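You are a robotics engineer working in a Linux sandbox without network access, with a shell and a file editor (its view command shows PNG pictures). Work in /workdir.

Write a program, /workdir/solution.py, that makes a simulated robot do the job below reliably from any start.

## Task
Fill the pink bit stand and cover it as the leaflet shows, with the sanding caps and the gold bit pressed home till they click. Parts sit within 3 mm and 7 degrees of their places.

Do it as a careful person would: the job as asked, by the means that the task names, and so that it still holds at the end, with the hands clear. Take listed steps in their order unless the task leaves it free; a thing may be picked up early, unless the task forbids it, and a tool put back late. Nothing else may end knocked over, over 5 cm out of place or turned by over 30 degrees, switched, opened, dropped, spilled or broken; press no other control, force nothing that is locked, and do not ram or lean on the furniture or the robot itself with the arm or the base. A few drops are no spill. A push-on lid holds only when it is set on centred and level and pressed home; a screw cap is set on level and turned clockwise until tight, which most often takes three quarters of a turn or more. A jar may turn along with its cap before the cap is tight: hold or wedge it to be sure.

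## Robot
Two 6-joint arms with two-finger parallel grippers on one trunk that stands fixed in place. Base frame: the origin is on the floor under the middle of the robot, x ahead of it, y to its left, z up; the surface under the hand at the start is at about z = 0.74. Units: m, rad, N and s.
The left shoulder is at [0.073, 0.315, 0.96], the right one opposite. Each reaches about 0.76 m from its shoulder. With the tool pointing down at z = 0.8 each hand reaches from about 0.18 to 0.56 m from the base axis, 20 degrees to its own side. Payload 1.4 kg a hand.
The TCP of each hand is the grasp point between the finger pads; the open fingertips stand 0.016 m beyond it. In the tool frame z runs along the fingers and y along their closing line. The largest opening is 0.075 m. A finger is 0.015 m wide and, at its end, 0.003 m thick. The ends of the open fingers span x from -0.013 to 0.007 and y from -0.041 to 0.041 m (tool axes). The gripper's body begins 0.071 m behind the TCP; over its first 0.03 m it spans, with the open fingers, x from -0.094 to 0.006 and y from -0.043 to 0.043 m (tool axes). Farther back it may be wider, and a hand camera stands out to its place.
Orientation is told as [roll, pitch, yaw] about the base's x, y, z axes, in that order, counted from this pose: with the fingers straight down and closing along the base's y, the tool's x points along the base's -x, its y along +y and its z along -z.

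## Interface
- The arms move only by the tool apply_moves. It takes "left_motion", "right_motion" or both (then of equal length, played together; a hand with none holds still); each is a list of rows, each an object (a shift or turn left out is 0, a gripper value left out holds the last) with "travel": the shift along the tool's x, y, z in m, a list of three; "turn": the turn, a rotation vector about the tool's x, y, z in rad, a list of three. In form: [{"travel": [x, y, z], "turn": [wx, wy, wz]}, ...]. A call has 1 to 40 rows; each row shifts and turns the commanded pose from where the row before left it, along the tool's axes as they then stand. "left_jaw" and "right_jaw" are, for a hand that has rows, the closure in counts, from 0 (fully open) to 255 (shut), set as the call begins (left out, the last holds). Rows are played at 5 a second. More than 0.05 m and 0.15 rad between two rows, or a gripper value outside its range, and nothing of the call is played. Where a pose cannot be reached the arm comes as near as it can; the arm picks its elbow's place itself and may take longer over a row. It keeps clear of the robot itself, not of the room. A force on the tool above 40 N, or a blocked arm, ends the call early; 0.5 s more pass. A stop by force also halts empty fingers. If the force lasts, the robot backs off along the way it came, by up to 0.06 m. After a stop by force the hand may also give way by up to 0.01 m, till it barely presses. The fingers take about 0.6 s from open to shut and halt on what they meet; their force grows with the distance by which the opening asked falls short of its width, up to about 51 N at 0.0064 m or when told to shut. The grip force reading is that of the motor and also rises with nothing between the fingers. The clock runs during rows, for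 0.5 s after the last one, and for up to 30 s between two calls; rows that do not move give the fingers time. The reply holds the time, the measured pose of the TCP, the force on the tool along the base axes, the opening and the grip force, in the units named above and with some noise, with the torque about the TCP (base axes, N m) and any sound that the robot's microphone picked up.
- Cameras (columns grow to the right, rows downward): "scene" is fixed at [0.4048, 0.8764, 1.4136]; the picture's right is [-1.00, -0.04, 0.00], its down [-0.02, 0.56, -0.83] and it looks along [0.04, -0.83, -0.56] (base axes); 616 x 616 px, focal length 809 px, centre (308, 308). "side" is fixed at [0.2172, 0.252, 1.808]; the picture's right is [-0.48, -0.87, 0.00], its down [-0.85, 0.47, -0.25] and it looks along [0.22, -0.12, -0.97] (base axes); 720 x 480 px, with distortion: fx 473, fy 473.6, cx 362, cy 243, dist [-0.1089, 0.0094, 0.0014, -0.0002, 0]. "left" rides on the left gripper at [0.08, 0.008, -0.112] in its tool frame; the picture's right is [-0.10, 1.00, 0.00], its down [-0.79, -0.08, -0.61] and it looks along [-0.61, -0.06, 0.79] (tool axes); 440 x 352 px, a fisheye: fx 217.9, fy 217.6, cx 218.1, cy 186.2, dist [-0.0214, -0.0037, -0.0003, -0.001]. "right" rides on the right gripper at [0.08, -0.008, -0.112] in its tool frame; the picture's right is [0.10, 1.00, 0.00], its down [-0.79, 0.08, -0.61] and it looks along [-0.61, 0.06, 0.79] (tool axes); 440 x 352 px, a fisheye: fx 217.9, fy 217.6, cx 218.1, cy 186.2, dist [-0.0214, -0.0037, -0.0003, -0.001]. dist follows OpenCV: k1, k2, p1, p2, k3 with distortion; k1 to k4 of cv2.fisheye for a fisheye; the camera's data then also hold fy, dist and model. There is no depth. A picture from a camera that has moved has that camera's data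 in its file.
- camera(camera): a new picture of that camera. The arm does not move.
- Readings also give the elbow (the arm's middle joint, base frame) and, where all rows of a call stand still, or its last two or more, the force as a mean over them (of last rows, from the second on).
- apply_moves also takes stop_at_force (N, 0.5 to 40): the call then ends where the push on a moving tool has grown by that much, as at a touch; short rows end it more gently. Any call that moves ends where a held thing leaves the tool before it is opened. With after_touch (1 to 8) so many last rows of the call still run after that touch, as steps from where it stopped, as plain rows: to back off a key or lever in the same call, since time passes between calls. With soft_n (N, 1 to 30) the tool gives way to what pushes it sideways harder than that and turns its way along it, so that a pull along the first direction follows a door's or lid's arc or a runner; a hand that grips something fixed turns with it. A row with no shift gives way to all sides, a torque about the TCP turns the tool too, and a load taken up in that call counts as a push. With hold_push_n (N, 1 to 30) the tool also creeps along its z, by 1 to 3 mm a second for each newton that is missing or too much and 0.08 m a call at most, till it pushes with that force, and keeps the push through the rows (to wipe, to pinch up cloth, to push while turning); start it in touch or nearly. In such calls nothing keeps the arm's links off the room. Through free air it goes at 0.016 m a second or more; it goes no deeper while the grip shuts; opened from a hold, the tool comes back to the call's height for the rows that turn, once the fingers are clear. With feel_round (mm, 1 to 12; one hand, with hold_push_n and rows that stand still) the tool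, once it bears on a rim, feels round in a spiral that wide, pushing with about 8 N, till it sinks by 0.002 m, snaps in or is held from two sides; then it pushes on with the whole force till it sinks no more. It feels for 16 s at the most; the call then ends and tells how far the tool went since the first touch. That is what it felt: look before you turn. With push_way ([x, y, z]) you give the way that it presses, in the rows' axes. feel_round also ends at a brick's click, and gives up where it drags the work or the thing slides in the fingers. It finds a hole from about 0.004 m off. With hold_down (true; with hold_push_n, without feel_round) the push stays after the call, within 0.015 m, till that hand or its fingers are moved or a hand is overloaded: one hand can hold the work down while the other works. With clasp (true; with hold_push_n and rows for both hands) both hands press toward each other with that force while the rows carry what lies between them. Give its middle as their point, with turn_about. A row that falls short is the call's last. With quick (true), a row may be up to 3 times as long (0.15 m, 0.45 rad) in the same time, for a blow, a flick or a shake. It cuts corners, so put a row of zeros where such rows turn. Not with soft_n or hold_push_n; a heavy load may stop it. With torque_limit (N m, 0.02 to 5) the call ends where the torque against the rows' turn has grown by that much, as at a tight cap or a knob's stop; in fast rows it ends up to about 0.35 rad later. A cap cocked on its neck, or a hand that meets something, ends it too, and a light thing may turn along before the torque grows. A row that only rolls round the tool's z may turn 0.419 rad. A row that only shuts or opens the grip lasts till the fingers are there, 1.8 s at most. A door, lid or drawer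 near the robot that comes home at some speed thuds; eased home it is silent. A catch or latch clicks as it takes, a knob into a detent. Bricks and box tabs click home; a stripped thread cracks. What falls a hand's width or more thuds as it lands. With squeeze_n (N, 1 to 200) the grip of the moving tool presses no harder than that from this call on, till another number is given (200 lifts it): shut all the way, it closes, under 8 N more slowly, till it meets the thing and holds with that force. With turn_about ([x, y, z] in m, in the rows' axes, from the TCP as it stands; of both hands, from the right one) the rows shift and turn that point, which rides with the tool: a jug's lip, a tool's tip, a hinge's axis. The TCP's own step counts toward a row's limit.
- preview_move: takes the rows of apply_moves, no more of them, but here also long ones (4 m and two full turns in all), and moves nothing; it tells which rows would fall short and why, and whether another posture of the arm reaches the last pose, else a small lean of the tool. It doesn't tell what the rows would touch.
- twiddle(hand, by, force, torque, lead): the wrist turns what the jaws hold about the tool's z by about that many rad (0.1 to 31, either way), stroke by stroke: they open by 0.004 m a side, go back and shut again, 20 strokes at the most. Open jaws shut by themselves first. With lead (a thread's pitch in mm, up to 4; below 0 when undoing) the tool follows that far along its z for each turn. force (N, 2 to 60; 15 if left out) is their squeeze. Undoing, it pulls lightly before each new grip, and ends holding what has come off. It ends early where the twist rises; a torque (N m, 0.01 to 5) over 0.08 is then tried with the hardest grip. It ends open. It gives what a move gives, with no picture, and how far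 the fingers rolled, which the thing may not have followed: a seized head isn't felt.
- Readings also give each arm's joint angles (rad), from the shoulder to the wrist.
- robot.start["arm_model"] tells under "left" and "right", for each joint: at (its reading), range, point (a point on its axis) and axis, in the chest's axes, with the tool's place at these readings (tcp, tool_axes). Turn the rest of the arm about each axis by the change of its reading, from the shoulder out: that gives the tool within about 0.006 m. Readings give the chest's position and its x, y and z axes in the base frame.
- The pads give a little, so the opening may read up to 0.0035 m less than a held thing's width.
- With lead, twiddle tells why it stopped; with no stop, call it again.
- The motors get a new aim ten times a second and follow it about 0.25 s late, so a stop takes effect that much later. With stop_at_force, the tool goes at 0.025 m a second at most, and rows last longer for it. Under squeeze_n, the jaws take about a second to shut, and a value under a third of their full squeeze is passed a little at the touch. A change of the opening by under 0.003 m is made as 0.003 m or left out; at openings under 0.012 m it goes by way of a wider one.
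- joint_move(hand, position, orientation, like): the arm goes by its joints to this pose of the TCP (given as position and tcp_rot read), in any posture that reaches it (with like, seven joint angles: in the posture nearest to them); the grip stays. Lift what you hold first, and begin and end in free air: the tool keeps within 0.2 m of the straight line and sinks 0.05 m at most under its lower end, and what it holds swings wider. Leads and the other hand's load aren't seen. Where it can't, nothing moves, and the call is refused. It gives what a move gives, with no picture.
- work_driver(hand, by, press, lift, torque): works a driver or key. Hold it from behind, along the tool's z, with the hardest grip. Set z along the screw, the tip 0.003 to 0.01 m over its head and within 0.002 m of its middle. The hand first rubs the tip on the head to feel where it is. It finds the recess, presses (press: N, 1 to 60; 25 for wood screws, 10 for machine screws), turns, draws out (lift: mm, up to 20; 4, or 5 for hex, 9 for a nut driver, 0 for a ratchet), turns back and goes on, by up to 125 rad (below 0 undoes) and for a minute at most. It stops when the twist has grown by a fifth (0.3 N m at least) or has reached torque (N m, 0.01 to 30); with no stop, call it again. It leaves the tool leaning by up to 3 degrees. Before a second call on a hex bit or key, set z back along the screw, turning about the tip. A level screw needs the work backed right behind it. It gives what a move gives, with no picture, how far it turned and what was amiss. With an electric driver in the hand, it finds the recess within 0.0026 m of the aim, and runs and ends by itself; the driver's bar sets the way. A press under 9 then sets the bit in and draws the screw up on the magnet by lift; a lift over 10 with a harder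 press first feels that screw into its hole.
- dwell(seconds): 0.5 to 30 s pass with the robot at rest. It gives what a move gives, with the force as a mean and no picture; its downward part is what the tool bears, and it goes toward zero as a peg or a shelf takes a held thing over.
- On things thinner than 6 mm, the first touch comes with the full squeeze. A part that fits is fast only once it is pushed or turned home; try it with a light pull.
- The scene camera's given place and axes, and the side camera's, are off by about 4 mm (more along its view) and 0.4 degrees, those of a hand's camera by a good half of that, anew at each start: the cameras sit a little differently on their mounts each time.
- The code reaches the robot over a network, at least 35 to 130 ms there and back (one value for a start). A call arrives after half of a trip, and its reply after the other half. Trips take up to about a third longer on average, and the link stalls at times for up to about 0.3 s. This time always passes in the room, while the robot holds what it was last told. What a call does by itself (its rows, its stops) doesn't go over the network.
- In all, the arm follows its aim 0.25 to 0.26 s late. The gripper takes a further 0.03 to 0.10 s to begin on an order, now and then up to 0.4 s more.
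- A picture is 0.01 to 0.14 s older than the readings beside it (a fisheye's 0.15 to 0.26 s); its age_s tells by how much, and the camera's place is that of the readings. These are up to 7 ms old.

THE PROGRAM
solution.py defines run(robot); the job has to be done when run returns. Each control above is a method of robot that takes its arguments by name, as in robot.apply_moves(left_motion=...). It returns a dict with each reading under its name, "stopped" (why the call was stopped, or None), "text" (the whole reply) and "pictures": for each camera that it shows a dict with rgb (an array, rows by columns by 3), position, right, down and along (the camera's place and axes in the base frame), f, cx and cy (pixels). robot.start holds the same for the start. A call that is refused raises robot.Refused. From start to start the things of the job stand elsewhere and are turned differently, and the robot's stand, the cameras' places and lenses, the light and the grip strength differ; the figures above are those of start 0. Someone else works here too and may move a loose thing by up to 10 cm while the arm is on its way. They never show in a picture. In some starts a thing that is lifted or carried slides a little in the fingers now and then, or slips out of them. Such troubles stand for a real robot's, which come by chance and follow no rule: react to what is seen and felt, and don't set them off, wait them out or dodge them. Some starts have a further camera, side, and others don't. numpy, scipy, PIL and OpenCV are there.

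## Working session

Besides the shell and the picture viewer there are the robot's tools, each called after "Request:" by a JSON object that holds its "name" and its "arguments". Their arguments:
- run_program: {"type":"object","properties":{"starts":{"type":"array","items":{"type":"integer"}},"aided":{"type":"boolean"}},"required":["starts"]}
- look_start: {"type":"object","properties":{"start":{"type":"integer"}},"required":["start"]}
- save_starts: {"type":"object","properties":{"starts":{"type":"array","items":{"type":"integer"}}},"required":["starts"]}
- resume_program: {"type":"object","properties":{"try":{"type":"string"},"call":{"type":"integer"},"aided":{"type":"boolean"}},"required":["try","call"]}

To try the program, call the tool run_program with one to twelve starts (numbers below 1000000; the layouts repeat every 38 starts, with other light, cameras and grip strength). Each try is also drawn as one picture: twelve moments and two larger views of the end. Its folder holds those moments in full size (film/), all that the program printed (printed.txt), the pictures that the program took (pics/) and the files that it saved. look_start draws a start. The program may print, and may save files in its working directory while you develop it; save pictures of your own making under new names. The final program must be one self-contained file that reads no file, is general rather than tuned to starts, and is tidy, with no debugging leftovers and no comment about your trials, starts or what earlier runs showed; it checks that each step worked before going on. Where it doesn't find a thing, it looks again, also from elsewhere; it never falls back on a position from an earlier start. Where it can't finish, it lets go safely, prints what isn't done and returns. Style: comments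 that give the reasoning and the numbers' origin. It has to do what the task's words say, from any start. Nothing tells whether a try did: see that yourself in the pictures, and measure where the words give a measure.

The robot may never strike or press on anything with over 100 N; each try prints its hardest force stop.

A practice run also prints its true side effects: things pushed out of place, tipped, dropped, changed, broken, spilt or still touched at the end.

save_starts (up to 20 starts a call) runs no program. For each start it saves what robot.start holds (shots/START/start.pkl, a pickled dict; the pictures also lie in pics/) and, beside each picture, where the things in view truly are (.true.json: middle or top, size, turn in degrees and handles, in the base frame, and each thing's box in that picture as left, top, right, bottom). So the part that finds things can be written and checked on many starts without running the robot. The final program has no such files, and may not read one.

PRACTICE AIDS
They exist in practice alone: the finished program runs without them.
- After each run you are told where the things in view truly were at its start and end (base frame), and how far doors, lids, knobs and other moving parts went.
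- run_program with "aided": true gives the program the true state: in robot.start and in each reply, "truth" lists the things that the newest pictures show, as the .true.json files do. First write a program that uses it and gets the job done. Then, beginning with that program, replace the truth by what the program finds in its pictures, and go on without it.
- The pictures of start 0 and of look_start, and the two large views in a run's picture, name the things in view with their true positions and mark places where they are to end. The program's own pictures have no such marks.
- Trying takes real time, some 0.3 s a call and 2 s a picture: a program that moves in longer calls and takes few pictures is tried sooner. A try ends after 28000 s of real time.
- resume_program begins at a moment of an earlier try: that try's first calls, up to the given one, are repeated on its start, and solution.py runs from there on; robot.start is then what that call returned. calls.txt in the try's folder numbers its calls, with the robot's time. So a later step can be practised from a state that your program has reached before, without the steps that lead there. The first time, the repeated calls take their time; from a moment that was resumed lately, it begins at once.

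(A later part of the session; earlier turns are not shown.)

```bash
cd /workdir && cat src/k_job.py
```

```text
from j_scene import *


# ---------------------------------------------------------------- the job

SIZES = ("small", "medium", "large")
STEPS = [("orange", "blue", "green"), ("yellow", "pink", "white"), tuple(size + " mandrel" for size in SIZES),
         tuple(size + " cap" for size in SIZES), ("purple", "red"), ("cover",), ("handpiece",), ("gold",)]
ATTEMPTS = 9                       # for each thing; laying it out to take it anew uses one up
PINCH = np.array([0, 0, 0.012])    # the point of the tool that has to be exact in a grasp
EMPTY = 0.5 * MM                   # shut jaws read 0.1 mm, and 1 mm on a shank
COVER_SEAT = UP * STAND_BOXES[0].high[2]
CUP_FLOOR = np.array([*CUP[:2], 0.010])


class Socket:
    """A place in the stand's frame for a part's foot. The foot meets it at the mouth, is surely in from
    one depth on, is let go at another and comes to rest at a third. play scales the search for it."""

    def __init__(self, mouth, sure, let_go, rest, play=MM):
        self.mouth, self.sure, self.let_go, self.play = mouth, sure, let_go, play
        self.seat = frame(None, mouth - UP * rest)


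class Job:
    def __init__(self, robot):
        self.rig = Rig(robot)
        self.scene = Scene(self.rig)
        self.tracker, self.parts = self.rig.tracker, self.scene.parts
        self.done, self.doubts = set(), []
        self.tried = {name: [] for step in STEPS for name in step}      # grasps, so that the next differs
        self.bias = dict.fromkeys(HANDS, np.array([-0.5 * MM, 0]))       # where holes have turned out to be
        self.collet = None                 # the handpiece's top, in the stand's frame
        self.part = self.grip = None       # what is held, and how
        self.cover_seat = None             # the one of its two like places that the held cover is to take

    def stand(self):
        return self.tracker.body("stand")

    def socket(self, part):
        """The holes have a cone from 1 mm over the block's top to 1 mm under it. A cap comes to rest on
        its mandrel's collar, and the mandrel tapers for its top 4 mm."""
        if part.name in HOLES:
            return Socket(HOLES[part.name] + UP * MM, 6.5 * MM, 11 * MM, HOLE_DEPTH + MM)
        if part.is_cap:
            mandrel = self.parts[part.name.replace("cap", "mandrel")]
            shaft = mandrel.length - mandrel.profile[0, 0]
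            top = HOLES[mandrel.name] + UP * (mandrel.length - HOLE_DEPTH)
            return Socket(top, 6 * MM, min(shaft - 2.5 * MM, 12 * MM), shaft, 1.3 * MM)
        if part.name == "handpiece":
            depth = CUP[2] - CUP_FLOOR[2]
            return Socket(CUP, 30 * MM, depth - MM, depth, 1.6 * MM)
        return Socket(self.collet, 6.5 * MM, 11 * MM, HOLE_DEPTH)

    def goal(self, part):
        """The part's frame when it is let go, and the loose things to keep clear of then."""
        socket = self.socket(part)
        below = self.parts.get(part.name.replace("cap", "mandrel"))
        return self.stand() @ frame(None, socket.mouth - UP * socket.let_go), self.scene.loose(part, below)

    def onward(self, part):
        goal, loose = self.goal(part)
        return {hand: goal_risks(self.rig.arms[hand], part, goal, self.scene.fixed(), loose) for hand in HANDS}

    # ------------------------------------------------------------ taking and laying down

    def plan(self, part, onward=None, ignored=()):
        fixed, loose = self.scene.fixed(), self.scene.loose(*ignored)
        hands = [hand for hand in HANDS if norm(part.centre - SHOULDER[hand]) < 0.8]
        return min([Plan()] + [best_grasp(self.rig.arms[hand], hand, part, onward and onward[hand], fixed, loose,
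                                          self.tried[part.name]) for hand in hands], key=lambda plan: plan.risk)

    def choose(self, part):
        """The least risky next move: take the part to its goal, lay it out, or lay out one that is in
        its way. Returns the part to take, the grasp, and whether it is for the goal."""
        direct = self.plan(part, self.onward(part))
        options = [(direct.risk, part, direct, True)]
        if direct.risk > 0.17 and part.name != "handpiece":
            aside = self.plan(part)
            options.append((aside.risk + 0.1, part, aside, False))
        for other in self.parts.values():
            if (min(o[0] for o in options) > 0.3 and other is not part and other.centre is not None
                    and other.name not in self.scene.seats and norm(other.centre - part.centre) < 0.05):
                first = self.plan(other)
                options.append((first.risk + self.plan(part, None, [other]).risk + 0.1, other, first, False))
        DEV.log("options", [(round(o[0], 2), o[1].name, o[3]) for o in options])  #DEV
        risk, *choice = min(options, key=lambda option: option[0])
        if risk > 1:
            raise Setback("no way to take the " + part.name)
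        return choice

    def hold(self, part, grip):
        self.part, self.grip = part, grip
        self.scene.loads[grip.hand] = part.balls(grip.held)

    def drop(self):
        """The hand no longer has its load; it will be looked for from under the fingers on."""
        hand = self.grip.hand
        if self.part and self.part.centre is None:
            self.part.lose(np.r_[self.rig.pose(hand)[:2, 3], TABLE + 0.01])
        self.scene.loads[hand], self.part, self.grip = NO_LOAD, None, None

    def descend(self, hand, origin, goal):
        """Come down on a place from over it; the last stretch is short, so that it is straight."""
        for height, tries in ((0.012, 3), (0, 2)):
            self.rig.bring(hand, origin, goal + UP * height)
            self.rig.settle(hand, origin, goal + UP * height, tries=tries)

    def take(self, part, plan):
        rig, scene, hand, height = self.rig, self.scene, plan.hand, way_down(part)[-1]
        DEV.plan("take", part, plan)  #DEV
        self.tried[part.name].append(plan.pose)
        scene.stow(OTHER[hand])
        rig.travel(hand, shifted(plan.pose, UP * height), scene.room(), jaw=plan.opening)
        shift = scene.recheck(part, hand)
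        self.descend(hand, PINCH, carry(plan.pose, PINCH) + shift)
        DEV.log("miss", (carry(plan.pose, PINCH) + shift - carry(rig.pose(hand), PINCH)) / MM, "push", rig.push(hand))  #DEV
        DEV.snap(hand, "down", scene)  #DEV
        rig.play(hand, [], hold=6, jaw=0, squeeze_n=25 if part.is_cap else 200)
        self.tracker.loosen("tray", TOUCHED)
        width = rig.opening(hand)
        DEV.log("width", width / MM, "planned", round(plan.width / MM, 1))  #DEV
        if not EMPTY < width < plan.width + 5 * MM:
            if width <= EMPTY:
                scene.ghosts.append(part.centre)
            rig.jaws(hand, plan.opening)
            raise Setback("the fingers did not close on the " + part.name)
        way = part.axis if part.is_bit and part.axis[2] > 0.8 else UP         # out of its hole
        part.lose(part.centre)
        self.hold(part, plan)
        rig.move(hand, way * 0.5 * height, 0.01)
        rig.rise(hand, 0.6 * height)
        self.still_held()

    def still_held(self):
        if self.rig.opening(self.grip.hand) < EMPTY:
            raise Setback("it slipped out of the fingers")

    def lay_out(self):
        """Put the held part on the bare end of the table, pointing the way that suits its goal."""
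        rig, scene, part, grip = self.rig, self.scene, self.part, self.grip
        later = {hand: risks[SLANTS.searchsorted(54 * DEG)] for hand, risks in self.onward(part).items()}
        plan, lying = best_lay(rig.arms, grip, part, later, scene.fixed(), scene.loose())
        DEV.plan("lay", part, plan)  #DEV
        if lying is None:
            raise Setback("nowhere to lay the " + part.name)
        scene.stow(OTHER[grip.hand])
        rig.travel(grip.hand, shifted(plan.pose, UP * 0.035), scene.room(), scene.loads[grip.hand])
        scene.look(grip.hand)
        self.descend(grip.hand, PINCH, carry(plan.pose, PINCH))
        rig.jaws(grip.hand, max(plan.opening, rig.opening(grip.hand) + LET_GO))
        part.put(lying)
        self.tried[part.name].clear()
        self.drop()
        rig.rise(grip.hand, 0.045)

    def measure(self):
        """Show the held part to the other hand. It may turn out to be another size than it was taken for."""
        rig, scene, grip, hand = self.rig, self.scene, self.grip, self.grip.hand
        scene.stow(OTHER[hand])
        width = rig.opening(hand) + MM
        kin = [p for p in self.parts.values() if p.colour == self.part.colour and p.name not in self.scene.seats]
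        kin = [p for p in kin if np.abs(2 * p.radii - width).min() < 1.5 * MM] or [self.part]
        for showing, looking in gauge_poses(rig.arms, hand, Room(scene.boxes(), [scene.balls()])):
            rig.travel(hand, showing, scene.room(), scene.loads[hand])
            rig.travel(OTHER[hand], looking, scene.room(), jaw=0.004)
            picture = rig.picture(OTHER[hand])
            scene.stow(OTHER[hand])
            self.still_held()
            view = side_view(picture, rig.pose(hand), width)
            if not view: DEV.save(picture, "nofingers", width=width, hand=hand)  #DEV
            fits = [(*gauge(view, part, grip.held), part) for part in kin if view]
            share, held, part = max(fits, key=lambda f: f[0] + 0.05 * (f[2] is self.part), default=(0, None, None))
            DEV.gauge(view, fits, grip, width)  #DEV
            if share > 0.5:
                break
        if share <= 0.5:
            raise Setback("how the " + self.part.name + " is held is not to be seen")
        if part is not self.part:
            self.part.centre, self.part.axis = part.centre, part.axis
            part.lose(None)
        grip.held, grip.width = held, width
        self.hold(part, grip)

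    # ------------------------------------------------------------ putting in

    def sink(self, hand, origin, level, depths):
        """Lower a point of the tool to depths under a level, stage by stage, until it is stopped: it then
        lags behind the command, by about a millimetre for 2.5 N. Returns the depth reached and the lag."""
        rig = self.rig
        free, asked = rig.push(hand), level - carry(rig.pose(hand), origin)[2]
        for depth in depths:
            rig.move(hand, -UP * (depth - asked), 0.004)
            asked, reached = depth, level - carry(rig.pose(hand), origin)[2]
            if asked - reached > (1.3 * MM if rig.push(hand) > free + 4.5 else 4 * MM):
                break
        return reached, asked - reached

    def watch_goal(self):
        """A picture of the holding hand; returns whether it tells where the goal is. The handpiece
        leans anew whenever it is touched, so its collet is sighted itself."""
        view = self.scene.look(self.grip.hand, self.scene.marks)
        if self.part.name != "gold":
            return bool(view.marks)
        contrast, found = find_collet([view], carry(self.stand(), self.collet), 6 * MM)
        DEV.log("collet sighted", round(contrast, 2), (found - carry(self.stand(), self.collet)) / MM)  #DEV
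        if contrast > 0.2:
            self.collet = carry(inverse(self.stand()), found)
        return contrast > 0.2

    def thread(self, pokes=12):
        """Feel for a hole with the held part's foot. Each poke that is stopped speaks against the ground
        it touched, and the next goes where the hole is then likeliest. Returns whether it went in."""
        rig, hand, foot = self.rig, self.grip.hand, self.grip.held[:3, 3]
        ahead = unit((rig.pose(hand)[:3, 2] - rig.pose(hand)[:3, 0]) * (1, 1, 0))
        axes = np.array([ahead, cross(UP, ahead)])
        steps = np.arange(-5, 5.1, 0.25)
        spots = grid(steps, steps, 0)[..., :2]
        chance = np.exp(-np.sum((spots / (1.1, 0.9)) ** 2, -1) / 2) + 0.04 * np.exp(-np.sum(spots ** 2, -1) / 12)
        spots = self.bias[hand] + spots * self.socket(self.part).play
        for poke in range(pokes):
            if poke % 3 == 0 or self.part.name == "gold":
                self.watch_goal()
            socket = self.socket(self.part)
            mouth = carry(self.stand(), socket.mouth)
            spot = spots.reshape(-1, 2)[ndimage.gaussian_filter(chance, 2).argmax()]
            rig.bring(hand, foot, mouth + spot @ axes + UP * 3.5 * MM)
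            rig.settle(hand, foot, mouth + spot @ axes + UP * 2.5 * MM, 0.5 * socket.play, 3)
            start = axes @ (carry(rig.pose(hand), foot) - mouth)
            depth, lag = self.sink(hand, foot, mouth[2], np.linspace(3 * MM, socket.let_go, int(socket.let_go / (2.8 * MM)) + 1))
            self.tracker.loosen("stand", TOUCHED / 2)
            end = axes @ (carry(rig.pose(hand), foot) - mouth)
            DEV.log("poke", spot / MM, start / MM, end / MM, "depth", round(depth / MM, 1), "lag", round(lag / MM, 1), "push", rig.push(hand), DEV.truth(self.part, self, carry(rig.pose(hand), foot)))  #DEV
            self.still_held()
            if depth > socket.sure:
                self.bias[hand] = self.bias[hand] + 0.3 * (end - self.bias[hand]) * (MM / socket.play) ** 2
                return True
            for touched in (start, end):
                chance *= 1 - 0.7 * np.exp(-np.sum(((spots - touched) / (0.65 * socket.play)) ** 2, -1) / 2)
            rig.move(hand, UP * (depth + lag + 7 * MM))
        return False

    def press(self, hand, origin, most, clicks):
        """Push straight down until more than so many clicks have been heard or the force is reached. The
        soft arm would slide outward under the load, so each step also takes back the drift. Returns
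        whether the tool met anything: it may seem to sink by 0.6 mm for each newton, but not by more."""
        rig = self.rig
        spot = carry(rig.pose(hand), origin)
        for _ in range(30):
            moved = carry(rig.pose(hand), origin) - spot
            if rig.clicks > clicks or rig.push(hand) > most or norm(moved[:2]) > 6 * MM:
                break
            if -moved[2] > 12 * MM + 0.6 * MM * max(rig.push(hand), 0):
                return False
            rig.move(hand, -0.9 * moved * (1, 1, 0) - UP * 2.2 * MM)
            DEV.log("  press", (carry(rig.pose(hand), origin) - spot) / MM, rig.push(hand), rig.clicks - clicks)  #DEV
        return True

    def ease(self, hand, aim):
        """Take the command back to where it was before a push, so that the tool leaves along its way in."""
        rig = self.rig
        rig.follow(hand, rig.straight(hand, rig.pose(hand), shifted(rig.pose(hand), aim[:3, 3] - rig.aim[hand][:3, 3])), 0.01)

    def thumb(self, hand, top, most, clicks):
        """Press on a point with the shut fingertips, as upright as the arm can hold them there."""
        rig, scene = self.rig, self.scene
        azimuth, tilt = (a.ravel() for a in np.meshgrid(bearing(hand, top) + np.arange(-90, 91, 15) * DEG, SLANTS))
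        poses = placed(tool_axes(azimuth, tilt), top, THUMB)
        under = Room([], [scene.balls()[norm((scene.balls()[:, :3] - top)[:, :2]) > 6 * MM]])
        risks = pose_risks(rig.arms[hand], poses, 0, scene.fixed(), under, (0, 0.02)) + 0.15 * tilt ** 2
        rig.travel(hand, shifted(poses[risks.argmin()], UP * 0.02), scene.room(), jaw=0)
        before = self.stand()
        scene.look(hand, scene.marks)
        top = carry(self.stand() @ inverse(before), top)
        rig.bring(hand, THUMB, top + UP * 4 * MM)
        rig.settle(hand, THUMB, top + UP * 2.5 * MM)
        unloaded = rig.aim[hand]
        self.press(hand, THUMB, most, clicks)
        self.ease(hand, unloaded)
        rig.rise(hand, 0.03)

    def over_goal(self):
        """Carry the held part to just over its goal. The stand is looked at first from where nothing in
        it can be hit, as it may have been moved."""
        rig, scene, part, grip, hand = self.rig, self.scene, self.part, self.grip, self.grip.hand
        for _ in range(3):
            stand, (goal, loose) = self.stand(), self.goal(part)
            poses, risks = goal_plan(rig.arms[hand], goal, grip.held, grip.width, scene.fixed(), loose, way_down(part))
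            DEV.log("goal risk", risks.min().round(2), "slant", round(slant_of(grip.held) / DEG))  #DEV
            if risks.min() > 0.4:
                raise Setback("the " + part.name + " cannot be put in as it is held")
            over = shifted(poses[risks.argmin()], UP * (self.socket(part).let_go + 0.04))
            rig.travel(hand, over, scene.room(), scene.loads[hand])
            self.still_held()
            if not self.watch_goal():
                scene.find_landmark("stand", OTHER[hand])
                scene.stow(OTHER[hand])
            if alike(stand, self.stand()):
                return rig.bring(hand, grip.held[:3, 3], carry(self.stand(), self.socket(part).mouth) + UP * 0.012)
        raise Setback("the stand does not stay put")

    def put_in(self, clicks):
        """Take the held part to its place and let it go there. If it does not go in, it may have moved
        in the fingers, so it is measured again. The handpiece mirrors the room and cannot be measured."""
        rig, hand = self.rig, self.grip.hand
        for _ in range(2):
            if self.part.name != "handpiece":
                self.measure()
            part, grip = self.part, self.grip
            self.over_goal()
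            if self.thread() and (part.name != "gold" or self.press(hand, grip.held[:3, 3], 30, clicks)):
                rig.jaws(hand, grip.width + LET_GO)
                part.put(self.stand() @ self.socket(part).seat)
                self.drop()
                rig.rise(hand, way_down(part)[-1])
                return part
            DEV.log("again")  #DEV
            rig.rise(hand, way_down(part)[-1] + 0.015)
        raise Setback("the " + self.part.name + " did not go in")

    def confirm(self, part, hand, clicks):
        """See that a part sits in its place, and press it home if it has to click or is stuck high."""
        scene, seat = self.scene, self.socket(part).seat
        if part.name == "handpiece":
            scene.seats[part.name] = seat
            return self.find_top()
        within = 4 * MM
        if part.name == "gold":                    # it leans to and fro with the handpiece
            seat, within = frame(None, (*CUP[:2], seat[2, 3])), 11 * MM
        must_click = part.is_cap or part.name == "gold"
        for most in (22, 34, 34, 0):
            errors = (scene.seat_error(part, seat, scene.scan(part.centre, count, CLOSE, scene.marks, hand, 45 * DEG), within)
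                      for count in (2, 4))
            error = next((error for error in errors if error is not None), None)
            if error is None:
                raise Setback("the " + part.name + " is not in its place")
            home = self.rig.clicks > clicks if must_click else error[2] < 2.5 * MM
            if home or not most:
                break
            top = carry(self.stand() @ seat, UP * part.length) + error * (1 if part.name == "gold" else (0.5, 0.5, 1))
            self.thumb(hand, top, most if must_click else 8, clicks)
        scene.seats[part.name] = seat
        if not home:
            self.doubts.append("the " + part.name + " is in its place, but not surely home")

    def find_top(self):
        """The handpiece has some play in its cup, so its collet has to be looked for."""
        top = carry(self.stand(), CUP_FLOOR + UP * self.parts["handpiece"].length)
        self.collet = carry(inverse(self.stand()), self.scene.locate_collet(top, 6 * MM))

    def install(self, part):
        """One attempt to get a part into its place."""
        if part.name == "handpiece":
            part.centre = self.scene.locate_collet(part.point(part.length), 6 * MM) - UP * (part.length - part.middle)
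        else:
            self.scene.locate(part)
        part, plan, for_goal = self.choose(part)
        self.take(part, plan)
        if not for_goal:
            return self.lay_out()
        clicks = self.rig.clicks
        part = self.put_in(clicks)
        self.confirm(part, plan.hand, clicks)
        self.done.add(part.name)

    # ------------------------------------------------------------ the cover

    def take_cover(self):
        """Take it by the knob, in a way that also suits one of its two like turns on the stand."""
        rig, scene = self.rig, self.scene
        scene.find_landmark("cover")
        scene.scan(carry(self.tracker.body("cover"), UP * 0.04), 2, (0.2, 0.23), list(LANDMARKS))
        cover, lifts = self.tracker.body("cover"), (0, 0.01, 0.03, 0.12)
        DEV.cover("found", self)  #DEV
        azimuth, tilt, height = (a.ravel() for a in np.meshgrid(SPINS, SLANTS, np.arange(66, 73, 1.5) * MM))
        held = inverse_all(placed(tool_axes(azimuth, tilt), height[:, None] * UP, (0.001, 0, 0.01)))
        own = Room([COVER_BOX]).clearance(inverse_all(held), 0.04)
        keep = (own > 1.5 * MM) & (own < 3.2 * MM)
        held, poses, fixed = held[keep], cover @ inverse_all(held[keep]), scene.fixed("cover")
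        options = []
        for hand in HANDS:
            first = pose_risks(rig.arms[hand], poses, 0.04, fixed, scene.loose(), lifts) + 0.1 * tilt[keep] ** 2
            for turn in (0, np.pi):
                seat = frame(rot(UP * turn), COVER_SEAT)
                goals = self.stand() @ seat @ inverse_all(held)
                risks = first + pose_risks(rig.arms[hand], goals, 0.03, fixed, scene.loose(), (0, 0.08))
                risks += 0.02 * norm(rig.arms[hand].angles(goals, 1) - rig.arms[hand].angles(poses, 1))
                i = risks.argmin()
                options.append((Plan(risks[i], hand, poses[i], 0.04, held[i], 0.018), seat))
        plan, seat = min(options, key=lambda option: option[0].risk)
        DEV.log("cover plan", plan.hand, round(plan.risk, 2), plan.pose[:3, 2].round(2).tolist(), "y in cover", plan.held[1, :3].round(2).tolist())  #DEV
        if plan.risk > 1:
            raise Setback("no way to take the cover")
        scene.stow(OTHER[plan.hand])
        rig.travel(plan.hand, shifted(plan.pose, UP * 0.04), scene.room(), jaw=plan.opening)
        if "cover" not in scene.look(plan.hand, list(LANDMARKS)).marks or gap(cover, self.tracker.body("cover"))[0] > 0.01:
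            raise Setback("the cover is no longer where it was")
        DEV.cover("hover", self)  #DEV
        self.descend(plan.hand, PINCH, carry(self.tracker.body("cover") @ inverse(plan.held), PINCH))
        rig.play(plan.hand, [], hold=6, jaw=0, squeeze_n=200)
        DEV.log("width", rig.opening(plan.hand) / MM)  #DEV
        if abs(rig.opening(plan.hand) - 0.017) > 3 * MM:
            rig.jaws(plan.hand, plan.opening)
            raise Setback("the fingers did not close on the cover's knob")
        self.grip = plan
        rims = np.concatenate([box_balls(Box(COVER_BOX.low, (*COVER_BOX.high[:2], z)), 0.012) for z in (0, 0.059)])
        scene.loads[plan.hand] = np.c_[carry(plan.held, rims[:, :3]), rims[:, 3]]
        self.cover_seat = seat
        rig.move(plan.hand, UP * 0.02, 0.008)

    def watch_cover(self, both):
        """Measure how the cover is held and where it is, in the same pictures as the stand."""
        grip, hand = self.grip, self.grip.hand
        self.still_held()
        self.tracker.place("cover", self.rig.pose(hand) @ grip.held, IN_HAND)
        views = [self.scene.look(hand, ("stand", "cover"))]
        if both:
            middle = carry(self.tracker.body("cover"), UP * 0.02)
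            views += self.scene.scan(middle, 1, (0.2, 0.23, 0.26), ("stand", "cover"), OTHER[hand], 45 * DEG)
        DEV.cover("watch " + str([v.marks for v in views]), self)  #DEV
        grip.held = inverse(self.rig.pose(hand)) @ self.tracker.body("cover")

    def cover_error(self, seat):
        """How far the cover's lower corners are from their places, at the most: (sideways, up)."""
        corners = COVER_BOX.corners()[::2]
        off = carry(self.tracker.body("cover"), corners) - carry(self.stand() @ seat, corners)
        return norm(off[:, :2]).max(), off[:, 2].max()

    def put_cover(self):
        rig, scene = self.rig, self.scene
        if not self.grip:
            self.take_cover()
        grip, hand, seat, drop = self.grip, self.grip.hand, self.cover_seat, STAND_TOP - COVER_SEAT[2]

        def over(height, aside=0):
            return self.stand() @ frame(None, (0, aside, height)) @ seat @ inverse(grip.held)

        rig.rise(hand, max(TABLE + 0.19 - rig.pose(hand)[2, 3], 0.01))
        self.watch_cover(False)
        rig.travel(hand, over(0.08), scene.room("cover"), scene.loads[hand])
        self.watch_cover(False)
        rig.align(hand, over(0.06), grip.held[:3, 3])
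        self.watch_cover(False)
        # Pictures tell least well how it is rolled about its length, so further tries go to the sides.
        for aside in np.array([0, 0, 1.3, -1.3, 2.4, -2.4]) * MM:
            rig.align(hand, over(drop + 5 * MM, aside), grip.held[:3, 3])
            self.watch_cover(True)
            rig.align(hand, over(drop + 2.5 * MM, aside), grip.held[:3, 3])
            depth, lag = self.sink(hand, grip.held[:3, 3], TABLE + STAND_TOP, np.array([3, 6, 9, 13]) * MM)
            self.watch_cover(True)
            DEV.log("cover depth", depth / MM, lag / MM, np.array(self.cover_error(seat)) / MM)  #DEV
            if self.cover_error(seat)[1] < 8 * MM:         # it is round the block, and can only fall home
                break
            rig.move(hand, UP * (depth + lag + 6 * MM))
        rig.jaws(hand, grip.opening)
        self.drop()
        rig.rise(hand, 0.04)
        self.tracker.place("cover", self.tracker.body("cover"), IN_HAND)
        views = scene.scan(carry(self.stand(), UP * 0.03), 3, (0.2, 0.23), ("stand", "cover"), hand)
        DEV.cover("end " + str([v.marks for v in views]) + str(np.array(self.cover_error(seat)) / MM), self)  #DEV
        if max(self.cover_error(seat)) > 3.5 * MM or not any("cover" in view.marks for view in views):
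            raise Setback("the cover does not sit")
        scene.marks += ("cover",)
        self.done.add("cover")

    # ------------------------------------------------------------ the whole

    def get_clear(self):
        """After a setback: raise the hands, and lay down a part that is still held."""
        rig = self.rig
        if self.grip and rig.opening(self.grip.hand) < EMPTY:
            self.drop()
        for hand in HANDS:
            if rig.pose(hand)[2, 3] < TABLE + 0.1:
                rig.rise(hand, 0.04)
        if self.part:
            self.lay_out()

    def let_go(self):
        """The last resort: lower what is held until it rests on something, and open."""
        if self.grip:
            hand, level = self.grip.hand, self.rig.pose(self.grip.hand)[2, 3]
            attempt(self.sink, hand, np.zeros(3), level, np.arange(0.004, level - TABLE - TIP, 0.004))
            self.rig.jaws(hand, self.rig.opening(hand) + 2 * LET_GO)
            self.drop()
            self.rig.rise(hand, 0.06)

    def ready(self, name):
        """A cap needs its mandrel, and the gold bit the handpiece."""
        needs = "handpiece" if name == "gold" else name.replace("cap", "mandrel")
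        return name not in self.done and (needs == name or needs in self.done)

    def hardship(self, name):
        """Upright parts go first, and those not yet found last: taking one away may bare another."""
        part = self.parts.get(name)
        return 1 if part is None or part.centre is None else 0.5 * (part.axis[2] < 0.8)

    def work(self):
        if not persist(self.scene.survey):
            return
        for step in STEPS:
            spent = dict.fromkeys(step, 0)
            while todo := [name for name in step if self.ready(name) and spent[name] < ATTEMPTS]:
                name = min(todo, key=lambda name: spent[name] // 2 + self.hardship(name))
                spent[name] += 1
                DEV.log("=====", name, spent[name], "t", self.rig.reply["time_s"])  #DEV
                worked = attempt(self.put_cover) if name == "cover" else attempt(self.install, self.parts[name])
                if not worked and not persist(self.get_clear):
                    persist(self.let_go)
            persist(self.let_go)


def run(robot):
    job = Job(robot)
    DEV.job = job  #DEV
    job.work()
    for hand in HANDS:
        persist(job.scene.stow, hand)
    missing = [name for step in STEPS for name in step if name not in job.done]
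    print("Not done: " + ", ".join(missing + job.doubts) if missing or job.doubts else "All is in its place.")
```

```bash
cd /workdir && cat src/a_base.py src/b_arm.py
```

```text
import copy

import cv2
import numpy as np
from scipy import ndimage
from scipy.optimize import linear_sum_assignment

MM = 0.001
DEG = np.pi / 180
TABLE = 0.74                       # height of the table top; the world frame is tied to it
EX, EY, UP = np.eye(3)
HANDS = ("left", "right")
OTHER = {"left": "right", "right": "left"}
DOWN_POSE = np.diag([-1.0, 1.0, -1.0])   # tool axes when roll, pitch and yaw read zero
RANDOM = np.random.default_rng(0)


# ---------------------------------------------------------------- geometry

def unit(v):
    v = np.asarray(v, float)
    return v / np.maximum(np.linalg.norm(v, axis=-1, keepdims=True), 1e-12)


def norm(v):
    return np.linalg.norm(v, axis=-1)


def cross(a, b):
    """np.cross without its overhead, which dominates on arrays as small as these."""
    a, b = np.asarray(a, float), np.asarray(b, float)
    return a[..., [1, 2, 0]] * b[..., [2, 0, 1]] - a[..., [2, 0, 1]] * b[..., [1, 2, 0]]


def rot(v):
    return cv2.Rodrigues(np.array(v, float))[0]


def rotvec(R):
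    v = 0.5 * np.array([R[2, 1] - R[1, 2], R[0, 2] - R[2, 0], R[1, 0] - R[0, 1]])
    s, c = np.sqrt(v @ v), 0.5 * (R[0, 0] + R[1, 1] + R[2, 2] - 1)
    if c < -0.99:
        return cv2.Rodrigues(np.ascontiguousarray(R))[0].ravel()
    return v * (np.arctan2(s, c) / s) if s > 1e-12 else v


def angle(a, b):
    return np.arctan2(norm(cross(a, b)), np.sum(np.multiply(a, b), -1))


def turn_onto(a, b):
    """The least rotation that takes direction a to direction b."""
    return rot(unit(cross(a, b)) * angle(a, b))


def across(axis):
    """Two unit vectors square to an axis and to each other."""
    u = unit(cross(axis, EX if abs(axis[0]) < 0.8 else EY))
    return u, cross(axis, u)


def frame(R=None, p=(0, 0, 0)):
    M = np.eye(4)
    if R is not None:
        M[:3, :3] = R
    M[:3, 3] = p
    return M


def flat_frame(x, y, yaw):
    """Frame of a thing that stands on the table."""
    return frame(rot(UP * yaw), (x, y, TABLE))


def inverse(M):
    return frame(M[:3, :3].T, -M[:3, :3].T @ M[:3, 3])


def carry(M, points):
    return np.asarray(points, float) @ M[:3, :3].T + M[:3, 3]


def shifted(M, d):
    return frame(M[:3, :3], M[:3, 3] + d)


def nudge(v):
    """Small motion from six numbers: shift, then rotation vector."""
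    return frame(rot(v[3:]), v[:3])


def twist(M):
    """The six numbers of a small motion."""
    return np.r_[M[:3, 3], rotvec(M[:3, :3])]


def blend(A, B, t):
    turn = rotvec(A[:3, :3].T @ B[:3, :3])
    return frame(A[:3, :3] @ rot(turn * t), A[:3, 3] + (B[:3, 3] - A[:3, 3]) * t)


def gap(A, B):
    """Distance and angle between two poses."""
    return norm(A[:3, 3] - B[:3, 3]), norm(rotvec(A[:3, :3].T @ B[:3, :3]))


def alike(A, B):
    """Whether two frames differ by no more than a landmark's do from picture to picture."""
    distance, turn = gap(A, B)
    return distance < 6 * MM and turn < 4 * DEG


def circle(n):
    a = (np.arange(n) + 0.5) * 2 * np.pi / n
    return np.stack([np.cos(a), np.sin(a), 0 * a], 1)


def grid(xs, ys, z):
    return np.stack(np.broadcast_arrays(np.asarray(xs)[:, None], np.asarray(ys)[None, :], z), -1)


class Box:
    """A box given by two corners in a frame of its own."""

    def __init__(self, low, high, colour=None, M=np.eye(4)):
        self.low, self.high = np.array(low, float), np.array(high, float)
        self.colour, self.M = colour, M

    def at(self, M):
        return Box(self.low, self.high, self.colour, M @ self.M)

    def local(self, points):
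        return (points - self.M[:3, 3]) @ self.M[:3, :3]

    def corners(self):
        pick = np.array([[i, j, k] for i in (0, 1) for j in (0, 1) for k in (0, 1)])
        return carry(self.M, np.where(pick, self.high, self.low))

    def distance(self, points):
        """Signed distance, negative inside."""
        p = self.local(points)
        d = np.maximum(self.low - p, p - self.high)
        return norm(np.maximum(d, 0)) + np.minimum(d.max(-1), 0)

    def entry(self, eye, points):
        """Where the sight lines to the points enter the box (1 = at the point), inf if never."""
        o = self.local(eye)
        d = self.local(points) - o
        d = np.where(np.abs(d) < 1e-9, 1e-9, d)
        a, b = (self.low - o) / d, (self.high - o) / d
        near, far = np.minimum(a, b).max(-1), np.maximum(a, b).min(-1)
        return np.where((near < far) & (far > 0), near, np.inf)


# ---------------------------------------------------------------- pictures

WOOD = np.array([165.0, 135.0, 102.0])   # every picture is balanced to show the table like this
FISHEYE_RIM = 1.03                       # radius of the lit part of a hand's picture, in focal lengths


class View:
    """One picture with its lens, its corrected pose and the pixels that show the room."""

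    def __init__(self, camera, picture):
        self.camera = camera
        self.raw = picture["rgb"]
        self.rgb = self.raw.astype(np.float32)
        self.focal = np.array([picture["f"], picture.get("fy", picture["f"])], float)
        self.centre = np.array([picture["cx"], picture["cy"]], float)
        self.model, self.dist = picture.get("model"), picture.get("dist")
        axes = np.array([picture["right"], picture["down"], picture["along"]], float).T
        u, _, vt = np.linalg.svd(axes)
        self.told = frame(u @ vt, picture["position"])
        self.pose = self.told
        self.free = np.zeros(self.raw.shape[:2], np.uint8)
        self.free[2:-2, 2:-2] = 1
        if self.model == "fisheye":        # its picture is round, and black in the corners
            v, u = np.indices(self.free.shape)
            self.free[np.hypot(u - self.centre[0], v - self.centre[1]) > FISHEYE_RIM * self.focal[0]] = 0
        self.marks = []                    # the landmarks that gave its pose
        self.shared = {}                   # images derived from it, made when first needed

    @property
    def eye(self):
        return self.pose[:3, 3]

    def seen_from(self, M):
        """The same picture, with its pose given in the frame M."""
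        view = copy.copy(self)
        view.pose = inverse(M) @ self.pose
        return view

    def lens(self, c):
        """Pixels of points given in the camera's frame."""
        if self.model == "fisheye":
            r = np.maximum(np.hypot(c[..., 0], c[..., 1]), 1e-9)
            t = np.minimum(np.arctan2(r, c[..., 2]), 1.6)
            t2, k = t * t, self.dist
            xy = c[..., :2] * (t * (1 + t2 * (k[0] + t2 * (k[1] + t2 * (k[2] + t2 * k[3])))) / r)[..., None]
        else:
            xy = c[..., :2] / np.maximum(c[..., 2:], 1e-3)
        return xy * self.focal + self.centre

    def project(self, points):
        return self.lens((points - self.eye) @ self.pose[:3, :3])

    def rays(self, uv):
        """Unit sight lines of pixels, in the world's axes."""
        xy = (np.asarray(uv, float) - self.centre) / self.focal
        if self.model != "fisheye":
            c = unit(np.concatenate([xy, np.ones_like(xy[..., :1])], -1))
        else:
            bent = np.maximum(norm(xy), 1e-9)
            t, k = bent, self.dist
            for _ in range(5):
                t2 = np.minimum(t * t, 2.5)
                t = bent / (1 + t2 * (k[0] + t2 * (k[1] + t2 * (k[2] + t2 * k[3]))))
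            c = np.concatenate([xy * (np.sin(t) / bent)[..., None], np.cos(t)[..., None]], -1)
        return c @ self.pose[:3, :3].T

    def scale(self, points):
        """Pixels per metre at these points."""
        return self.focal[0] / norm(points - self.eye)

    def read(self, uv, image=None, how=cv2.INTER_LINEAR):
        """Values of the picture (or of an image of its size) at pixel positions of any shape."""
        image = self.rgb if image is None else image
        flat = np.asarray(uv, np.float32).reshape(-1, 2)
        n, width = len(flat), min(max(len(flat), 1), 4096)      # remap takes no longer rows
        padded = np.zeros((max(-(-n // width), 1) * width, 2), np.float32)
        padded[:n] = flat
        out = cv2.remap(image, padded.reshape(-1, width, 2), None, how)
        return out.reshape((-1,) + image.shape[2:])[:n].reshape(np.shape(uv)[:-1] + image.shape[2:])

    def shows(self, uv):
        return self.read(uv, self.free, cv2.INTER_NEAREST) > 0

    def without(self, clouds, margin):
        """The same picture, less the convex hulls of some point clouds widened by some pixels."""
        view = copy.copy(self)
        view.free = self.free.copy()
        for points in clouds:
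            c = (points - self.eye) @ self.pose[:3, :3]
            uv = self.lens(c[c[:, 2] > 0.1 * norm(c)])
            if len(uv) >= 3:
                hull = cv2.convexHull(np.round(np.clip(uv, -3000, 3000)).astype(np.int32))
                cv2.fillConvexPoly(view.free, hull, 0)
                if margin:
                    cv2.polylines(view.free, [hull], True, 0, 2 * margin)
        return view

    def balance(self, last_gain):
        """Take out colour cast and exposure, with the bare wood as the reference."""
        uv = self.project(grid(np.arange(0.24, 0.66, 0.006), np.arange(-0.5, 0.55, 0.006), TABLE))
        c = self.read(uv[self.shows(uv)])
        wood = c[(c[:, 0] > 1.02 * c[:, 1]) & (c[:, 0] < 1.45 * c[:, 1]) & (c[:, 1] > 1.1 * c[:, 2])
                 & (c[:, 0] > 60) & (c[:, 0] < 250)]
        gain = WOOD / np.median(wood, 0) if len(wood) > 200 else last_gain
        self.rgb = self.raw.astype(np.float32) * gain.astype(np.float32)
        return gain
from a_base import *


# ---------------------------------------------------------------- the arms
# Lengths and ranges are those of robot.start["arm_model"]. Both arms are built alike: a turn about
# the upright, three pitch joints, a yaw joint and a roll, whose axis passes 44 mm beside the TCP.

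SHOULDER = {"left": np.array([0.06, 0.3, 0.96]), "right": np.array([0.06, -0.3, 0.96])}
UPPER_ARM, FOREARM, FOREARM_RISE, WRIST, HAND, HAND_OFFSET = 0.264, 0.245, 0.06, 0.074, 0.1663, 0.044
JOINT_AXES = (2, 1, 1, 1, 2, 0)
ELBOW_KINK = np.arctan2(FOREARM_RISE, FOREARM)
LOW_LIMIT = np.array([-2.0, -1.536, ELBOW_KINK + 0.2 - np.pi / 2, -1.536, -1.536, -2.06])
HIGH_LIMIT = np.array([2.0, 2.06, 1.48, 1.536, 1.536, 2.06])


def spin(axis, angles):
    """Frames turned about one of their own axes, for an array of angles."""
    M = np.zeros(np.shape(angles) + (4, 4))
    a, b = (axis + 1) % 3, (axis + 2) % 3
    M[..., axis, axis] = M[..., 3, 3] = 1
    M[..., a, a] = M[..., b, b] = np.cos(angles)
    M[..., b, a] = np.sin(angles)
    M[..., a, b] = -M[..., b, a]
    return M


def twist_slopes(M, point):
    """Shift of a point and turn (world axes) for each of the six small motions of frame M."""
    R = M[:3, :3]
    return np.block([[R, cross(R.T, point - M[:3, 3]).T], [np.zeros((3, 3)), R]])


class Arm:
    """Kinematics of one arm, as its motors read it and as it truly is. The difference is a small
    motion ahead of each joint, one at the TCP and one at the camera's mount."""

    def __init__(self, hand):
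        self.shoulder = SHOULDER[hand]
        steps = (self.shoulder, (0.02, 0, 0), (0, 0, UPPER_ARM), (FOREARM, 0, FOREARM_RISE), (WRIST, 0, 0), (0, 0, 0))
        self.links = [frame(None, p) for p in steps] + [frame(rot(EY * np.pi / 2), (HAND, 0, -HAND_OFFSET))]
        self.mount = np.eye(4)             # the camera in the tool's frame, as it is given
        self.set_errors(np.zeros(48))

    def set_errors(self, x):
        small = [nudge(v) for v in x.reshape(8, 6)]
        self.true_links = [link @ e for link, e in zip(self.links, small)]
        self.true_mount = self.mount @ small[7]

    def chain(self, q, links):
        """The frames ahead of the six joints, then the tool's. q may hold many postures."""
        frames = [links[0]]
        for i, axis in enumerate(JOINT_AXES):
            frames.append(frames[-1] @ spin(axis, q[..., i]) @ links[i + 1])
        return frames

    def read_pose(self, q):
        return self.chain(q, self.links)[-1]

    def pose(self, q):
        return self.chain(q, self.true_links)[-1]

    def jacobian(self, q, point):
        frames = self.chain(q, self.true_links)
        return np.stack([twist_slopes(M, point)[:, 3 + axis] for M, axis in zip(frames, JOINT_AXES)], 1)

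    def read_angles(self, M):
        """The posture (elbow up) in which the motors read the pose M."""
        x, z = M[..., :3, 0], M[..., :3, 2]
        w = M[..., :3, 3] - HAND * z - HAND_OFFSET * x - self.shoulder
        base = np.arctan2(w[..., 1], w[..., 0])
        R = spin(2, -base)[..., :3, :3] @ M[..., :3, :3]
        pitch = np.arctan2(-R[..., 2, 2], R[..., 0, 2])
        yaw = np.arcsin(np.clip(R[..., 1, 2], -1, 1))
        R = (spin(2, -yaw) @ spin(1, -pitch))[..., :3, :3] @ R
        roll = np.arctan2(R[..., 1, 0], -R[..., 2, 0])
        out = np.hypot(w[..., 0], w[..., 1]) - 0.02 - WRIST * np.cos(pitch)
        up = w[..., 2] + WRIST * np.sin(pitch)
        fore = np.hypot(FOREARM, FOREARM_RISE)
        bend = np.arccos(np.clip((out * out + up * up - UPPER_ARM ** 2 - fore ** 2) / (2 * UPPER_ARM * fore), -1, 1))
        lean = np.arctan2(out, up) - np.arctan2(fore * np.sin(bend), UPPER_ARM + fore * np.cos(bend))
        elbow = bend + ELBOW_KINK - np.pi / 2
        return np.stack([base, lean, elbow, pitch - lean - elbow, yaw, roll], -1)

    def angles(self, M, passes=4):
        """The posture in which the tool truly has the pose M; each pass gains a digit."""
        q = self.read_angles(M)
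        for _ in range(passes):
            q = self.read_angles(self.read_pose(q) @ np.linalg.inv(self.pose(q)) @ M)
        return q


def leeway(q):
    """Least distance of a posture from the joints' limits; negative if it is out of reach."""
    return np.minimum(q - LOW_LIMIT, HIGH_LIMIT - q).min(-1)


def reading_pose(reply, hand):
    roll, pitch, yaw = reply[hand + "_tcp_rot"]
    return frame(rot(UP * yaw) @ rot(EY * pitch) @ rot(EX * roll) @ DOWN_POSE, reply[hand + "_position"])


# ---------------------------------------------------------------- the shape of a hand
# From the robot's data and from pictures that one hand took of the other. A finger is a wedge:
# straight on the camera's side, flaring on the other, and thicker toward its root.

TIP, FINGER_EDGE, WIDE_OPEN = 0.016, 0.0065, 0.075
FINGER_Z = np.array([-0.071, -0.052, -0.046, -0.033, -0.012, 0.004, TIP])
FINGER_FLARE = np.array([-0.094, -0.094, -0.072, -0.050, -0.030, -0.016, -0.003])
FINGER_THICK = np.array([0.030, 0.027, 0.023, 0.0165, 0.0075, 0.0046, 0.0025])
HAND_BOXES = [Box((-0.094, -0.050, -0.100), (0.007, 0.050, -0.062)),      # body
              Box((-0.076, -0.032, -0.200), (-0.012, 0.032, -0.100)),     # motor and roll joint
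              Box((-0.012, -0.010, -0.130), (0.070, 0.010, -0.112)),      # camera's boom
              Box((0.070, -0.020, -0.137), (0.102, 0.020, -0.103))]       # camera
# A rougher cover of the same, to keep the two arms apart: x, y, z and radius.
HAND_BALLS = np.array([(-3, 0, 0, 20), (-15, 0, -28, 35), (-15, 25, -70, 42), (-15, -25, -70, 42), (-70, 25, -72, 42),
                       (-70, -25, -72, 42), (-44, 0, -125, 48), (-44, 0, -170, 50), (30, 0, -121, 25),
                       (86, 0, -120, 31)]) * MM


def within_pad(p):
    """How far points (tool frame) lie inside the fingers' side view; 0.7 is the cosine of the flare."""
    x, z = p[..., 0], p[..., 2]
    return np.minimum(np.minimum(FINGER_EDGE - x, TIP - z), 0.7 * (x - np.interp(z, FINGER_Z, FINGER_FLARE)))


def finger_distance(p, opening):
    """Signed distance of points (tool frame) from the nearer finger."""
    y, z = np.abs(p[..., 1]) - opening / 2, p[..., 2]
    a = np.maximum(-within_pad(p), FINGER_Z[0] - z)
    b = np.maximum(-y, 0.95 * (y - np.interp(z, FINGER_Z, FINGER_THICK)))
    return np.hypot(np.maximum(a, 0), np.maximum(b, 0)) + np.minimum(np.maximum(a, b), 0)


def hand_distance(p, opening):
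    d = finger_distance(p, opening)
    behind = p[..., 2] < -0.02
    d[behind] = np.min([d[behind]] + [box.distance(p[behind]) for box in HAND_BOXES], 0)
    return d


def shut_hand():
    """Points on the edges of a shut hand, dense at the fingertips, and how each moves as it opens."""
    rows = []
    for z in (TIP, 0.012, 0.007, 0.001, -0.005, -0.012, -0.022, -0.033, -0.046, -0.052):
        flare, thick = np.interp(z, FINGER_Z, FINGER_FLARE), np.interp(z, FINGER_Z, FINGER_THICK)
        rows += [(x, side * y, z, side / 2) for x in np.linspace(flare, FINGER_EDGE, 3)
                 for y in (0, thick) for side in (-1, 1)]
    for box in HAND_BOXES:
        xs, ys, zs = np.linspace(box.low, box.high, 3).T
        rows += [(x, y, z, 0) for x in xs for y in ys for z in zs]
    rows = np.array(rows)
    return rows[:, :3], rows[:, 3:] * EY


SHUT_HAND, HAND_SPREAD = shut_hand()


def hand_points(opening):
    return SHUT_HAND + np.asarray(opening)[..., None, None] * HAND_SPREAD
```

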